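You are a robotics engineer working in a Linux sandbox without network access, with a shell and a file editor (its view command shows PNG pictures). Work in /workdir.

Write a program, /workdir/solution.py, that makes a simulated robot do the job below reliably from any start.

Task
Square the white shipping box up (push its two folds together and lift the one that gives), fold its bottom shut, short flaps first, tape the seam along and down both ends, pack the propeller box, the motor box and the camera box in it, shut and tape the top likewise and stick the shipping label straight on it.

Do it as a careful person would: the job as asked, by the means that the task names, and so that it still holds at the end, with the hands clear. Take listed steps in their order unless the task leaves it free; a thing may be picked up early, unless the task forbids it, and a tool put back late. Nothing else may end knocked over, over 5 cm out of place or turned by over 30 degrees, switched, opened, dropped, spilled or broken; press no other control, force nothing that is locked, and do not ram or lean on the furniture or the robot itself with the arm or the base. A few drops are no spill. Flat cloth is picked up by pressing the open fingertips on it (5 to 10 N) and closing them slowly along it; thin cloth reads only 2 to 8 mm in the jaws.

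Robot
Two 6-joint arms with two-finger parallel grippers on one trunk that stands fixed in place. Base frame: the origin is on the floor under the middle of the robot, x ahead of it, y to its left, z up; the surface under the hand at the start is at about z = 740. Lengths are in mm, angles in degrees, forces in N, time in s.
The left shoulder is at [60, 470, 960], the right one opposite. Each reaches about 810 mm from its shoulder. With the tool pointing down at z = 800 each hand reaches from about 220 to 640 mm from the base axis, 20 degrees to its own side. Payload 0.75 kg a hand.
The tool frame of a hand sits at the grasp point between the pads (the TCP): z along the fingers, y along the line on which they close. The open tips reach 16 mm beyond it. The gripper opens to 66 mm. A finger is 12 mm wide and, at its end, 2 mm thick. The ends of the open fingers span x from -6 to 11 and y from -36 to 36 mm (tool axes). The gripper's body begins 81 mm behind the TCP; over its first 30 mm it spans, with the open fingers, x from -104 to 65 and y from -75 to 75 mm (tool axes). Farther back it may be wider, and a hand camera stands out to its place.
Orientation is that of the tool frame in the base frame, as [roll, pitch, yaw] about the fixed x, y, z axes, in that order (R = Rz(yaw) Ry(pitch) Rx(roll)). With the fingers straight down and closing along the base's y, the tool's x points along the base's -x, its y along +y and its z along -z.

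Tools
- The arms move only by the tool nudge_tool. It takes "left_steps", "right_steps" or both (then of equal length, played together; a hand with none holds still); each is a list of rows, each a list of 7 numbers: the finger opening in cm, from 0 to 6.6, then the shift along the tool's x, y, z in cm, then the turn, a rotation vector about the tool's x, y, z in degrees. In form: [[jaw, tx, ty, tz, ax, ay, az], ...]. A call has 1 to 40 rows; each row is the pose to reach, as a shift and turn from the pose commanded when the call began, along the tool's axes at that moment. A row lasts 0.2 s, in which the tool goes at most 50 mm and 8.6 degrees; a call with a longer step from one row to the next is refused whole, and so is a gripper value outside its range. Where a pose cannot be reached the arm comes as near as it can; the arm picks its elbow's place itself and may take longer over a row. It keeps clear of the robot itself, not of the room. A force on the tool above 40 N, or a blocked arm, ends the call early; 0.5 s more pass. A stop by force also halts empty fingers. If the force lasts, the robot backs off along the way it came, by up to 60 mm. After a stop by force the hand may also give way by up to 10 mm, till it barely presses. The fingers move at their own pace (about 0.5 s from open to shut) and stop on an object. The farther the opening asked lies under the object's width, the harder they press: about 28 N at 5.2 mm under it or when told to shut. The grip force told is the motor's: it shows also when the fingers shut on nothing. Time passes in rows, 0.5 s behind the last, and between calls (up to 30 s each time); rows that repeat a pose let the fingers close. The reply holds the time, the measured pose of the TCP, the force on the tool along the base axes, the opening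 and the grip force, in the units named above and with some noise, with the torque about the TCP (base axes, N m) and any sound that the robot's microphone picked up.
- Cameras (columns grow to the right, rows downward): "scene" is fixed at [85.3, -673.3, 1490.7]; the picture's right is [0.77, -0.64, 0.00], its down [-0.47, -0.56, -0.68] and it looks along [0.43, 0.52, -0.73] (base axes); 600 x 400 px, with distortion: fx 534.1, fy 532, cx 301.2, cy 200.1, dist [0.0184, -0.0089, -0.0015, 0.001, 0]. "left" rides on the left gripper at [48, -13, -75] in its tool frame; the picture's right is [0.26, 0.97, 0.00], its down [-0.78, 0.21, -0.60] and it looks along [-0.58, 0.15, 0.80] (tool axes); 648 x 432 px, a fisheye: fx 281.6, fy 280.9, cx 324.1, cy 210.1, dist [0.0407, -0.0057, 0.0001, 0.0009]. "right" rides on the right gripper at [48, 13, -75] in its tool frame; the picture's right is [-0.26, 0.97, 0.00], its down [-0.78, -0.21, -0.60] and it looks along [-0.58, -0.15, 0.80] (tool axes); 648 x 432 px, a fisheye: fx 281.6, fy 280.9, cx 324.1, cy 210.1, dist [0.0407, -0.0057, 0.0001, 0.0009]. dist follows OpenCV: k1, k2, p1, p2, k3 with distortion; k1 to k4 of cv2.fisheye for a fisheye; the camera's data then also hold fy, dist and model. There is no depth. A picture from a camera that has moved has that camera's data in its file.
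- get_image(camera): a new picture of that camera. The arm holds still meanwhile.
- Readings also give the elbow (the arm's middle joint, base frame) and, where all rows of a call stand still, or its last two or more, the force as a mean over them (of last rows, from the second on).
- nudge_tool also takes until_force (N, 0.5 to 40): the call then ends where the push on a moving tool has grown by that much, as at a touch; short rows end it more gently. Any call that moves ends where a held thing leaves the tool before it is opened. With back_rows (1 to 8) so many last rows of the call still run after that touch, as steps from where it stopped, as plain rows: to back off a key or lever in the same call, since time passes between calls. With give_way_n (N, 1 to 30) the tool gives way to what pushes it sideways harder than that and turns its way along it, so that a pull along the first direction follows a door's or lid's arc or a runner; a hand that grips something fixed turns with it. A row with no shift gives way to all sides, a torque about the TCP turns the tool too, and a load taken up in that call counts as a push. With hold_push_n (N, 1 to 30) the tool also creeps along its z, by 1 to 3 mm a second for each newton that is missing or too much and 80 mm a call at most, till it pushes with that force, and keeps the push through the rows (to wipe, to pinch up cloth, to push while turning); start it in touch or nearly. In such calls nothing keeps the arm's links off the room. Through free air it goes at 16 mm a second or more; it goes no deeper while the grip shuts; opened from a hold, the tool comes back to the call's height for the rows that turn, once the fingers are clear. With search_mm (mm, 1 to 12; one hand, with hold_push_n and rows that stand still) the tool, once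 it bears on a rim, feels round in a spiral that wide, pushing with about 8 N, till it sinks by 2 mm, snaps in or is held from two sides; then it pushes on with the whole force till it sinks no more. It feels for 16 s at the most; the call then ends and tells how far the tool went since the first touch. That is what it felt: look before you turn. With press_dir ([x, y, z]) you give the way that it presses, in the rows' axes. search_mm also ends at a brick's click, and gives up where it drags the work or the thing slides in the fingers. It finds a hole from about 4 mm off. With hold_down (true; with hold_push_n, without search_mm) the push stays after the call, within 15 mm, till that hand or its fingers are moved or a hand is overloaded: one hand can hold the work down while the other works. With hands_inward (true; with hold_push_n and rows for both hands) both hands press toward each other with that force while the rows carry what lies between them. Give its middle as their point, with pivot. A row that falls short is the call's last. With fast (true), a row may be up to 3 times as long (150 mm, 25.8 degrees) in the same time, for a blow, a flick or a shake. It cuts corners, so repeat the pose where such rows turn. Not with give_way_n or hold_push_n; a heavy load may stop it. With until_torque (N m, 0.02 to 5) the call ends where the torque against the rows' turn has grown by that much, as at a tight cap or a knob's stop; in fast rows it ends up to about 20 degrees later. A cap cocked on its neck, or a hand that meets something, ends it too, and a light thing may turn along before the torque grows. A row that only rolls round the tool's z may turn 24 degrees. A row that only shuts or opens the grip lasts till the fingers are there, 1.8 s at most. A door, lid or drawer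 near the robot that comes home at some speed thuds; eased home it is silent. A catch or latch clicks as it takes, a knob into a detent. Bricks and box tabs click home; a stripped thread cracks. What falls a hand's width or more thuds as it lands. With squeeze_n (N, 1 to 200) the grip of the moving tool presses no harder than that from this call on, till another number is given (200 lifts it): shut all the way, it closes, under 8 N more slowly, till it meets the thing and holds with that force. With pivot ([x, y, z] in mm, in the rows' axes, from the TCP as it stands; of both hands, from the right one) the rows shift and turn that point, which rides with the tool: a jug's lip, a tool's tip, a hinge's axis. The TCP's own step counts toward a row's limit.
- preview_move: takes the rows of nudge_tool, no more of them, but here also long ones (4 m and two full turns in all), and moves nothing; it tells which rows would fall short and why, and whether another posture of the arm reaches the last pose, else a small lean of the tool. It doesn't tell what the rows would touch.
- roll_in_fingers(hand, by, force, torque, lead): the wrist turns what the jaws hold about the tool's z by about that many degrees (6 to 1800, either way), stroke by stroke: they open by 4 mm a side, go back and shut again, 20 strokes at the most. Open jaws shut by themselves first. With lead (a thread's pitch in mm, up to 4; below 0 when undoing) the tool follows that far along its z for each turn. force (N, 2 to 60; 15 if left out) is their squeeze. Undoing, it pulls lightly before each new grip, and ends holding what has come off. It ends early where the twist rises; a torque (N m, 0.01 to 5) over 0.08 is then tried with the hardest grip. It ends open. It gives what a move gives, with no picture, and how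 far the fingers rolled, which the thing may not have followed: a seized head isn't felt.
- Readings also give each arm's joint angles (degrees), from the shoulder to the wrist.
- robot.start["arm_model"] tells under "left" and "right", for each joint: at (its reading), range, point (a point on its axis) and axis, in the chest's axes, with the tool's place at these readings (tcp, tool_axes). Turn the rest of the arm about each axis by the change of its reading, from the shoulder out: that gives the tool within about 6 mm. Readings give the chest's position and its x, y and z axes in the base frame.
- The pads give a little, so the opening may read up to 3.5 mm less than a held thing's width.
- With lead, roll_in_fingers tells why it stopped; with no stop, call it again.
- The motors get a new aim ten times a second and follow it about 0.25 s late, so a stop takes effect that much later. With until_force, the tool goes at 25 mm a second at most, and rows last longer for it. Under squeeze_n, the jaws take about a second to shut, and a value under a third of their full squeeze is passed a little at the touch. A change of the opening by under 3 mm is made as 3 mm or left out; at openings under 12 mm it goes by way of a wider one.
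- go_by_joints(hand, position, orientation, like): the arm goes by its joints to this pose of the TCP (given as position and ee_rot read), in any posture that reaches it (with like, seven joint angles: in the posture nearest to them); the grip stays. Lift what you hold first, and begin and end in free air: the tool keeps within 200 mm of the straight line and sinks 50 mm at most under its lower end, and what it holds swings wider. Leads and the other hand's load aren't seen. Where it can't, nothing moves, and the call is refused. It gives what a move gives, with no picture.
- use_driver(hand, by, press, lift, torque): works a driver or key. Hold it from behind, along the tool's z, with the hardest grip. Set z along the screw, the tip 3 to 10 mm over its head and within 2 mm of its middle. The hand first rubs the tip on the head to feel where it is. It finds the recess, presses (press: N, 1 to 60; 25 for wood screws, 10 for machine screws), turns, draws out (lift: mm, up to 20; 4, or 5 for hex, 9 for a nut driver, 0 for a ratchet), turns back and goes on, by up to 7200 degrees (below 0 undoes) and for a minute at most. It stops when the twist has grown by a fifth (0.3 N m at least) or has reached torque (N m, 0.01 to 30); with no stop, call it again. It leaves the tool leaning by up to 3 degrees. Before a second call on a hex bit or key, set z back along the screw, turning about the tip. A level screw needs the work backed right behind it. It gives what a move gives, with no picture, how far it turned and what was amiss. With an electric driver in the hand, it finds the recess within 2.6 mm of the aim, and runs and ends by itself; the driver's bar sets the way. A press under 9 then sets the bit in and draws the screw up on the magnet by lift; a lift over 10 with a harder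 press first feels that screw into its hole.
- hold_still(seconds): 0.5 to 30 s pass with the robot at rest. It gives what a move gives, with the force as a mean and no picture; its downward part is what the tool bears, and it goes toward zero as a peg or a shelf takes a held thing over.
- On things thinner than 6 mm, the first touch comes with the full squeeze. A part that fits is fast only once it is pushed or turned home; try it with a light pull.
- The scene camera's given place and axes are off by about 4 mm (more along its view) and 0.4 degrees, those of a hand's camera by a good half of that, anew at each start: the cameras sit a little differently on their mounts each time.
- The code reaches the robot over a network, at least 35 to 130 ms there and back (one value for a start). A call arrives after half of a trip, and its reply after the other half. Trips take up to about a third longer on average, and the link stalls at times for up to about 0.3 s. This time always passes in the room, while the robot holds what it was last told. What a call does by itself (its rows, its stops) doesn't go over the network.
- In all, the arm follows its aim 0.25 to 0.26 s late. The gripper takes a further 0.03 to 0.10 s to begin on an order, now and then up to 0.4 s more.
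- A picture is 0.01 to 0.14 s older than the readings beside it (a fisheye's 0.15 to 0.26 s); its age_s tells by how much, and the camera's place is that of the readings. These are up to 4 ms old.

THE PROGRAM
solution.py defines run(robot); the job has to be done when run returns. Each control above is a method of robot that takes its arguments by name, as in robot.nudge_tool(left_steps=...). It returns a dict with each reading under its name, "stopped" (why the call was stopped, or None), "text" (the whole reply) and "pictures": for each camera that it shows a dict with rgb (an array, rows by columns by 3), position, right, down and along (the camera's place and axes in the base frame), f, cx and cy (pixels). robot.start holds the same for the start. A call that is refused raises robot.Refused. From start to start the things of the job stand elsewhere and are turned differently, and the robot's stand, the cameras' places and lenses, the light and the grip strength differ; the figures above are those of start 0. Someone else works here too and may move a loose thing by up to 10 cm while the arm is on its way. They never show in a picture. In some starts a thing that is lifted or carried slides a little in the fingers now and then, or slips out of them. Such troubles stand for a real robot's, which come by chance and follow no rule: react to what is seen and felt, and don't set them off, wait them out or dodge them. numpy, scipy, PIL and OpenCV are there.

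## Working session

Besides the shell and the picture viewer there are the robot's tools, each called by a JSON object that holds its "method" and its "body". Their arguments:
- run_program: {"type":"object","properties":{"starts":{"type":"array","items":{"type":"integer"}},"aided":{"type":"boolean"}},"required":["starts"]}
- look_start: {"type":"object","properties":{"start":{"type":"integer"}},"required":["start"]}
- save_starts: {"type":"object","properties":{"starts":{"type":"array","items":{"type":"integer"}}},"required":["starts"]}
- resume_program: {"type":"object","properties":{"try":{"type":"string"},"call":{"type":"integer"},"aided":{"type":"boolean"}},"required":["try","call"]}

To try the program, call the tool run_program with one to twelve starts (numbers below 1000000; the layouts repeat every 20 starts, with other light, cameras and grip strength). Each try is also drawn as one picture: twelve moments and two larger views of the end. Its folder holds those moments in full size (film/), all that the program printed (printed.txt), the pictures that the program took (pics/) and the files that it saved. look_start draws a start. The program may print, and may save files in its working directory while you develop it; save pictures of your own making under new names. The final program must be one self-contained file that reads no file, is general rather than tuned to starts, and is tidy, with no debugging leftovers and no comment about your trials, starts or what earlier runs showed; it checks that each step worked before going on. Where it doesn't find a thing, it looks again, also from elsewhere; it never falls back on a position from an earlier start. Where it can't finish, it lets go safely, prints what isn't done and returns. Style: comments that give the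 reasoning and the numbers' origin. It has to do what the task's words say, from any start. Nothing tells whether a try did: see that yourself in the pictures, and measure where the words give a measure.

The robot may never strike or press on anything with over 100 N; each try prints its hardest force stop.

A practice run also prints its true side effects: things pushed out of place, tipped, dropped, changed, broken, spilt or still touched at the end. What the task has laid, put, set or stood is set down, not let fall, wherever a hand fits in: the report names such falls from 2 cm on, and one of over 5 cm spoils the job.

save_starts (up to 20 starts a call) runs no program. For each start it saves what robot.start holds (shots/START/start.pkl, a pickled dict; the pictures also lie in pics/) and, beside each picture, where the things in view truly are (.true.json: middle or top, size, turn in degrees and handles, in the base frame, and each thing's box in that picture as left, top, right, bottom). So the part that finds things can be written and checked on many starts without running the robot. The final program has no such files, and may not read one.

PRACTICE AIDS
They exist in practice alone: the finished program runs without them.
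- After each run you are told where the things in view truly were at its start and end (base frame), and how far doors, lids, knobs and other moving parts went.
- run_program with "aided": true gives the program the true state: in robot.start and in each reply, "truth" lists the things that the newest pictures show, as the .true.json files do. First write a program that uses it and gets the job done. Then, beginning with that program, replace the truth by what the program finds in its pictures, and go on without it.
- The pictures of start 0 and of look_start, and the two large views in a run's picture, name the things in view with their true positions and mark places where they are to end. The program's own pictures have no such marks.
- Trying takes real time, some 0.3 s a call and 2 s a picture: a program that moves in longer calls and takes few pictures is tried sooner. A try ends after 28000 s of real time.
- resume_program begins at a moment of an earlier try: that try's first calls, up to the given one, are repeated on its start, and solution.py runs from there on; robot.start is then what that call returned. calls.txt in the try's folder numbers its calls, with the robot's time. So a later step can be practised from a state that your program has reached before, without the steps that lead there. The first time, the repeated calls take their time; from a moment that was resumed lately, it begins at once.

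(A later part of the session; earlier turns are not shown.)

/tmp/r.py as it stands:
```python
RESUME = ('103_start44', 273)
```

```bash
cd /workdir && ls && wc -l final/*.py && cat b.sh r.sh
```

```text
__pycache__
b.sh
final
final_bak10
final_bak13
out.txt
pics
r.sh
runs
shots
solution.py
src
start0
tools
v
   197 final/1geo.py
   190 final/2bot.py
   287 final/3plan.py
   310 final/4see.py
   275 final/5things.py
   527 final/6acts.py
   186 final/7look.py
   155 final/8plan.py
   296 final/9job.py
  2423 total
#!/bin/bash
cd /workdir; cat "$@" > solution.py; python3 -m py_compile solution.py && echo built $(wc -l < solution.py)
#!/bin/bash
# r.sh [run call [stop_at]]: dev build
cd /workdir; : > /tmp/r.py
[ -n "$1" ] && [ "$1" != - ] && echo "RESUME = ('$(basename $(ls -d runs/$1*|head -1))', $2)" >> /tmp/r.py
[ -n "$3" ] && echo "STOP_AT = \"$3\"" >> /tmp/r.py
./b.sh final/*.py src/dev.py /tmp/r.py $EXTRA
```

```bash
cd /workdir && cp -r final final_bak14 && ./b.sh final/*.py && cat final/9job.py
```

```text
built 2423


# ---------------------------------------------------------------------------------------------------------------
# The job

CREASED, HALF_SHUT, SHUT, FLARED = 86.0, 45.0, 90.0, -32.0    # where flaps rest after each treatment
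SQUARING_PLACE, WORK_PLACE = vec(360, -60, 10), vec(360, -45, 48)    # near these, both arms reach the box best
TRIES = 8


class Job(Planner):
    def __init__(self, robot):
        super().__init__(robot)
        self.outcomes, self.gun_home, self.skew = [], None, None
        self.jams, self.jammed, self.taped, self.labelled = 0, False, set(), False

    def change_box(self, outcomes, action, *arguments):
        """Does something to the box, and looks which of the possible outcomes has come about. Gives the pictures."""
        self.handling, self.outcomes = self.box, [*outcomes, self.box.at()]
        self.do(action, self.box, *arguments)
        return self.look_at_box()

    def evidence(self, shots, guess, others):
        """Either way up the box has the same outline, but a seam that is known to be taped has to show its tape."""
        taped = isinstance(guess, Box) and guess.stance in self.taped
        return super().evidence(shots, guess, others) + (1000 * (share(shots, guess.tape_track()[0][0], TAPE) - 0.4) if taped else 0)

    def look_at_box(self):
        outcomes, self.outcomes = self.outcomes, []
        return self.look(self.box, *outcomes)

    def make_room(self, work, around, transport, *details):
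        """Sees to it that `work`, a function of the box that gives orders, has room: moves the box, parks the wares."""
        box = self.box
        # A box is set down a few mm off its aim; only a lack of room is worth moving it again.
        for need in (FAIR, 2, -1):
            room = self.room_for(work, box)
            there = room < need and self.site(work, box, around, transport, *details)
            if not there or self.room_for(work, there) < room + 3:
                break
            self.clear([(self.cleared(), transport, box, there, *details), *work(there)], there)
            self.change_box([there], transport, there, *details)
        self.clear(work(box), box)

    def gun_room(self, gun):
        return self.rehearse(self.space([self.gun]), SCANT, pick, gun, "right", GUN_GRASP).room

    def gun_spot(self):
        """The place farthest to the right at which the gun can be taken for taping."""
        for y, x, turn in itertools.product(range(-700, -400, 20), range(400, 600, 20), (10, 0, 20, 30)):
            there = self.gun.at(x, y, turn, stance="plate")
            if self.inside_mat(np.vstack([corners for corners, _ in there.solids()])) > 0 and self.gun_room(there) > AMPLE:
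                return there
        return self.gun_home

    def gun_is_ready(self):
        in_the_way = self.box.stance == "lying" and self.gun.where.value[1] > self.gun_spot().where.value[1] + 60
        return len(self.taped) == 2 or not in_the_way and self.gun_room(self.gun) > 0

    def gun_is_home(self):
        far, turned = gap(self.gun.frame(), self.gun_home.frame())
        return far < 25 and turned < 12

    def heaving_spot(self):
        """A place in the middle of the free mat where the hanging gun can be laid down."""
        gun, space = self.gun, self.space([self.gun])
        start = self.best(self.scant, space, heave, gun, None)
        for turn, x, y in itertools.product((10, 50, -30, 90, -90), (420, 380, 460), (-540, -480, -600)) if start else []:
            there = gun.at(x, y, turn, stance="plate")
            if self.inside_mat([there.where.value]) > 60 and self.best(min(FAIR, start.room - 3), space, heave, gun, there):
                return there
        raise NoRoom("no room to turn the tape gun over")

    def move_gun(self, there):
        gun = self.handling = self.gun
        if gun.stance in ("roller", "roll"):
            self.do(topple, gun)
            gun.rest("plate")
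        elif gun.stance == "plate" and self.best(self.scant, self.space([gun]), pick, gun, "right", PLAIN_GUN_GRASP):
            self.take(gun, "right", PLAIN_GUN_GRASP)
            self.lay(gun, there.frame())
        else:
            there = self.heaving_spot()
            self.do(heave, gun, there)
            gun.become(there)
        self.look(gun)

    def open_box(self):
        box, space = self.box, self.cleared()
        self.make_room(lambda b: [(space, open_up, b), (space, stand_up, b.at(corner=35), None)], box.where.value[:3], slide)
        self.change_box([box.at(corner=corner) for corner in (35, 25, 45, 14)], open_up)

    def stand_box(self):
        box, space = self.box, self.cleared()
        self.make_room(lambda b: [(space, stand_up, b, None)], box.where.value[:3], slide)

        def work(b):
            return [(space, carry, b, b.at(corner=90), 137)]

        there = self.site(work, box.at(corner=box.corner + 10, stance="on flaps"), SQUARING_PLACE, stand_up)
        if not there:
            raise NoRoom("no room to stand the box up")
        self.clear([(space, stand_up, box, there), *work(there)], there)
        self.change_box([there, there.at(corner=box.corner), box.at(corner=2)], stand_up, there)

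    def square_box(self):
        # Bent corners spring back by 47 degrees.
        box, space, bend = self.box, self.cleared(), 90 + 47 * np.sign(90 - self.box.corner)
        self.make_room(lambda b: [(space, carry, b, b.at(corner=90), bend)], SQUARING_PLACE, carry, None)
        self.change_box([box.at(corner=90), box.at(corner=80)], carry, box.at(corner=90), bend)

    def shutting(self, box, first=0):
        """The orders that shut the box's upper end, from the `first` on, and the one that gets it away afterwards."""
        space, shut = self.cleared(), box.at(flaps=SHUT)
        return [(space, crease, box, 22), (space, fold, box), (space, tape, box, self.gun),
                (space, flip, shut, None) if box.stance == "on flaps" else (space, shove, shut, None)][first:]

    def crease_short_flaps(self):
        box = self.box
        self.make_room(self.shutting, WORK_PLACE, *((carry, None) if box.flaps.value[:2].max() < 12 else (shove,)))
        outcomes = [box.at(flaps=[*short, *box.flaps.value[2:]]) for short in itertools.product((CREASED, 20), repeat=2)]
        self.change_box(outcomes, crease, max(12, 22 - 5 * self.jams))
        self.jammed = False

    def fold_long_flaps(self):
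        box = self.box
        self.make_room(lambda b: self.shutting(b, 1), box.where.value[:3], shove)
        self.change_box([box.at(flaps=[CREASED, CREASED, *long]) for long in itertools.product((HALF_SHUT, 8), repeat=2)], fold)
        # Long flaps that both stay upright have jammed on short ones that stand too high. Those get a tighter pinch.
        self.jammed = box.flaps.value[2:].max() < 28
        self.jams += self.jammed

    def note_if_taped(self):
        """Only tape keeps the long flaps flat. Both ends are then looked at from straight ahead."""
        box = self.box
        if box.flaps.value[2:].min() > 75:
            track = box.tape_track()
            shots = self.views([box.rim()[:3, 3]] * 2) + self.views(*zip(*[(points.mean(axis=0), heading(-outward)) for points, outward in track[1:]]))
            if min(share(shots, points, TAPE, outward) for points, outward in track) > 0.85:
                self.taped.add(box.stance)

    def tape_seam(self):
        box, gun, place = self.box, self.gun, self.gun.frame()
        self.make_room(lambda b: self.shutting(b, 2), box.where.value[:3], shove)
        self.take(gun, "right", GUN_GRASP)
        self.hold("right", gun, GUN_GRASP)
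        self.outcomes = [box.at(flaps=SHUT), box.at()]
        self.do(tape, box, gun)
        box.flaps.expect(SHUT)
        self.lay(gun, place)
        self.look_at_box()
        self.note_if_taped()

    def turn_over(self):
        box, space = self.box, self.cleared()
        self.make_room(lambda b: self.shutting(b, 3), box.where.value[:3], shove)
        there = self.site(lambda b: [(space, carry, b, None, None)], box.at(stance="on bottom", flaps=0), WORK_PLACE, flip)
        if not there:
            raise NoRoom("no room to turn the box over")
        self.clear([(space, flip, box, there)], there)
        self.change_box([there, box.at(*there.where.value[:3])], flip, there)

    def packing(self, box):
        space = self.cleared()
        return [(space, flare, box)] * bool(box.flaps.value[2:].max() > -20) + [(space, stow, box, ware) for ware in self.wares if not ware.packed]

    def flare_long_flaps(self):
        box = self.box
        self.make_room(self.packing, WORK_PLACE, carry, None)
        self.change_box([box.at(flaps=[0, 0, *long]) for long in itertools.product((FLARED, -10), repeat=2)], flare)

    def pack(self, ware):
        self.make_room(self.packing, WORK_PLACE, carry, None)
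        grasps = self.grasps(self.space([ware]), self.scant, ware)
        if not grasps:
            raise NoRoom(f"no room to pick up the {ware.name}")
        self.take(ware, *grasps[0])
        self.do(stow, self.box, ware)
        if not self.note_if_packed(ware, [self.shoot("left")]):
            raise Hindered(f"the {ware.name} is not to be seen in the box")
        self.look_at_box()

    def note_if_packed(self, ware, shots):
        """The smallest ware covers 8 percent of the box's floor."""
        ware.packed = share(shots, self.box.floor_points(), ware.shapes[0][1]) > 0.03
        if ware.packed:
            self.things.remove(ware)
        return ware.packed

    def stick_label(self):
        box, label, space = self.box, self.label, self.cleared()
        if not label.holder:
            free = [box, label, self.feeder, *self.wares]
            self.skew = next((skew for skew in (-30, -15, 0, -45) if self.best(FAIR, self.space(free), peel, label, skew)), -30)
            self.make_room(lambda b: [(self.space(free, [b]), peel, label, self.skew), (space, stick, b, label, self.skew)], box.where.value[:3], shove)
            self.handling = label
            self.do(peel, label, self.skew, touching=[self.feeder])
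        shots = self.change_box([], stick, label, self.skew)
        # The label hides the tape on its side of the seam.
        self.labelled = share(shots, apply(box.rim(), [(x, y, CARD) for x in (4, 10) for y in range(-40, 41, 10)]), TAPE) < 0.2
        if self.labelled:
            self.things.remove(label)

    def steps(self):
        """Each step with the test of whether it is done."""
        box, turned = self.box, self.box.stance == "on bottom"
        short, long = box.flaps.value[:2], box.flaps.value[2:]

        def shutting(end, stance, past):
            return [(f"fold the {end}'s short flaps", past or stance in self.taped or short.min() > 70 and not self.jammed, self.crease_short_flaps),
                    (f"fold the {end}'s long flaps", past or stance in self.taped or long.min() > 28, self.fold_long_flaps),
                    (f"tape the {end}", past or stance in self.taped, self.tape_seam)]

        return [("lay the tape gun ready", self.gun_is_ready(), lambda: self.move_gun(self.gun_spot())),
                ("open the flat box", box.stance != "lying" or box.corner > 18, self.open_box),
                ("stand the box bottom up", box.stance != "lying", self.stand_box),
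                ("square the box", turned or short.min() > 70 or abs(box.corner - 90) < 4, self.square_box),
                *shutting("bottom", "on flaps", turned),
                ("turn the box over", turned, self.turn_over),
                ("bend the long top flaps out", turned and (long.max() < -20 or self.wares[-1].packed), self.flare_long_flaps),
                *((f"pack the {ware.name}", ware.packed, functools.partial(self.pack, ware)) for ware in self.wares),
                *((name, turned and done, act) for name, done, act in shutting("top", "on bottom", False)),
                ("stick the label on", self.labelled, self.stick_label),
                ("put the tape gun back", self.gun_is_home(), lambda: self.move_gun(self.gun_home))]

    def let_go(self):
        """Draws both hands back from whatever they touch, and puts back what they hold."""
        for arm in self.arms.values():
            if arm.held and arm.opening < arm.held.width - 8:
                arm.held.set_free()
        self.grip(**{h: min(OPEN, arm.opening + 12) for h, arm in self.arms.items() if not arm.held})
        for h, arm in self.arms.items():
            arm.goal = arm.pose
            if self.space().gap(self.balls(h)) < 10:
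                away = shifted(arm.goal, 60 * unit(Z - 0.5 * arm.goal[:3, 2]))
                if self.rehearse(Space(self.fixed), SCANT, lambda bot: bot.travel(**{h: away})).room > SCANT:
                    self.move(**{h: away}, step=6)
        if self.handling.holder and self.handling is not self.label:
            self.lay(self.handling, self.handling.at().frame())

    def recover(self):
        """After a hindrance: lets go, and looks how far the step has got and where the thing that it handled now is."""
        self.let_go()
        thing, shots = self.handling, self.look_at_box()
        if thing in self.wares and self.box.stance == "on bottom" and self.note_if_packed(thing, shots):
            return
        if thing is not self.box and not thing.holder:
            # The job can go on until the thing is needed again.
            with contextlib.suppress(GiveUp):
                self.look(thing)
        if self.box.stance not in self.taped:
            self.note_if_taped()

    def attempt(self, name, act):
        self.handling = self.box
        for action in (act, self.recover, self.recover):
            try:
                return action()
            except Hindered as why:
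                print(f"While trying to {name}: {why}.")
                # The rehearsals err on the safe side by a centimetre.
                self.scant -= 4 * isinstance(why, NoRoom)
        raise GiveUp(f"could not {name}")

    def work(self):
        """Always takes the first step that is not done, so that one that has come undone is done again."""
        tries = collections.Counter()
        while True:
            name, act = next(((name, act) for name, done, act in self.steps() if not done), (None, None))
            if not name:
                return
            if not tries[name]:
                self.scant, self.doubted = SCANT, None
            tries[name] += 1
            if tries[name] > TRIES:
                raise GiveUp(f"could not {name}")
            self.attempt(name, act)

    def run(self):
        try:
            self.take_over(*HANDS)
            self.survey()
            self.gun_home = self.gun.at()
            self.work()
            print("The box is packed, taped and labelled.")
        except (GiveUp, Hindered) as why:
            undone = [name for name, done, _ in self.steps() if not done] if self.gun_home else ["everything"]
            print(f"Giving up: {why}. Not done: {'; '.join(undone)}.")
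            with contextlib.suppress(Hindered):
                self.let_go()
        with contextlib.suppress(Hindered):
            self.travel(**REST)


def run(robot):
    Job(robot).run()
```

{"method": "run_program", "body": {"starts": [47]}}

```text
start 47: the program ran to its end; ended at 1895 s after 1073 calls; force stops 18, the hardest at 45 N; side effects: none; picture: runs/114_start47/film.png
truly, at the start (base frame, mm): white shipping box middle [454.0, -161.0, 742.0], turned -95.0 degrees; propeller box middle [427.0, 211.0, 755.0], turned 77.0 degrees; white shipping box inside top [410.0, -158.0, 818.0], turned -95.0 degrees; motor box middle [344.0, 76.0, 760.0], turned 71.0 degrees; camera box middle [475.0, 31.0, 757.0], turned 91.0 degrees; shipping label middle [573.0, 65.0, 815.0], turned -77.0 degrees; white shipping box back bottom flap middle [354.0, -304.0, 751.0], turned to 0.0 degrees (shut 90.0, open 0.0); white shipping box back wall middle [442.0, -311.0, 751.0], turned to 178.0 degrees (shut 90.0, open 0.0); white shipping box front bottom flap middle [366.0, -154.0, 742.0], turned to 0.0 degrees (shut 90.0, open 0.0); white shipping box left bottom flap middle [372.0, -120.0, 748.0], turned to 0.0 degrees (shut 90.0, open 0.0); white shipping box left wall middle [457.0, -126.0, 748.0], turned to 2.0 degrees (shut 90.0, open 0.0); white shipping box back top flap middle [531.0, -318.0, 751.0], turned to 0.0 degrees (shut 90.0, open 0.0); white shipping box front top flap middle [543.0, -169.0, 742.0], turned to 0.0 degrees (shut 90.0, open 0.0); white shipping box left top flap middle [542.0, -133.0, 748.0], turned to 0.0 degrees (shut 90.0, open 0.0); label feeder middle [599.0, 70.0, 777.0], turned -77.0 degrees
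truly, at the end (base frame, mm): white shipping box middle [337.0, -234.0, 793.0], turned 170.0 degrees; shipping label middle [356.0, -125.0, 845.0], turned -98.0 degrees; nose camera middle [332.0, 480.0, 750.0], turned -90.0 degrees; white shipping box front top flap middle [343.0, -197.0, 843.0], turned to 90.1 degrees (shut 90.0, open 0.0); green clip-in battery middle [430.0, 447.0, 754.0], turned -90.0 degrees; purple flight controller middle [330.0, 550.0, 745.0], turned -90.0 degrees; white shipping box right top flap middle [276.0, -145.0, 839.0], turned to 89.8 degrees (shut 90.0, open 0.0); top plate middle [433.0, 540.0, 747.0], turned -90.0 degrees; white shipping box left top flap middle [421.0, -172.0, 839.0], turned to 89.8 degrees (shut 90.0, open 0.0); white shipping box back top flap middle [353.0, -120.0, 843.0], turned to 90.1 degrees (shut 90.0, open 0.0); white shipping box right wall middle [238.0, -139.0, 793.0], turned to 88.6 degrees (shut 90.0, open 0.0); speed controller deck middle [375.0, 660.0, 752.0], turned -90.0 degrees
truly, parts that move: white shipping box back bottom flap turns from 90 (shut) to 0 (open) degrees: 0 at the start, -4.1 to 90.4 on the way, 90 at the end; white shipping box back wall turns from 90 (shut) to 0 (open) degrees: 178 at the start, 49.8 to 178 on the way, 91.4 at the end; white shipping box front bottom flap turns from 90 (shut) to 0 (open) degrees: 0 at the start, -1.5 to 90.4 on the way, 89.9 at the end; white shipping box left bottom flap turns from 90 (shut) to 0 (open) degrees: 0 at the start, -0.1 to 153.4 on the way, 89.7 at the end; white shipping box left wall turns from 90 (shut) to 0 (open) degrees: 2 at the start, 2 to 130.2 on the way, 88.6 at the end; white shipping box back top flap turns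 from 90 (shut) to 0 (open) degrees: 0 at the start, -65.9 to 90.3 on the way, 90.1 at the end; white shipping box front top flap turns from 90 (shut) to 0 (open) degrees: 0 at the start, -67.3 to 90.3 on the way, 90.1 at the end; white shipping box left top flap turns from 90 (shut) to 0 (open) degrees: 0 at the start, -0.4 to 144.8 on the way, 89.8 at the end
While trying to open the flat box: a hand met something.
While trying to open the flat box: stopped in row 9 (left hand): the force on the tool passed its limit at 40 N (the readings are from after the stop); the commanded pose is now the measured one.
While trying to open the flat box: stopped in row 9 (left hand): the force on the tool passed its limit at 40 N (the readings are from after the stop); the commanded pose is now the measured one.
While trying to open the flat box: stopped in row 5 (left hand): the force on the tool passed its limit at 41 N (the readings are from after the stop); the commanded pose is now the measured one.
While trying to open the flat box: stopped in row 9 (left hand): the force on the tool passed its limit at 40 N (the readings are from after the stop); the commanded pose is now the measured one.
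While trying to open the flat box: stopped in row 9 (left hand): the force on the tool passed its limit at 40 N (the readings are from after the stop); the commanded pose is now the measured one.
While trying to tape the bottom: the tape gun has left the fingers.
The box is packed, taped and labelled.
```

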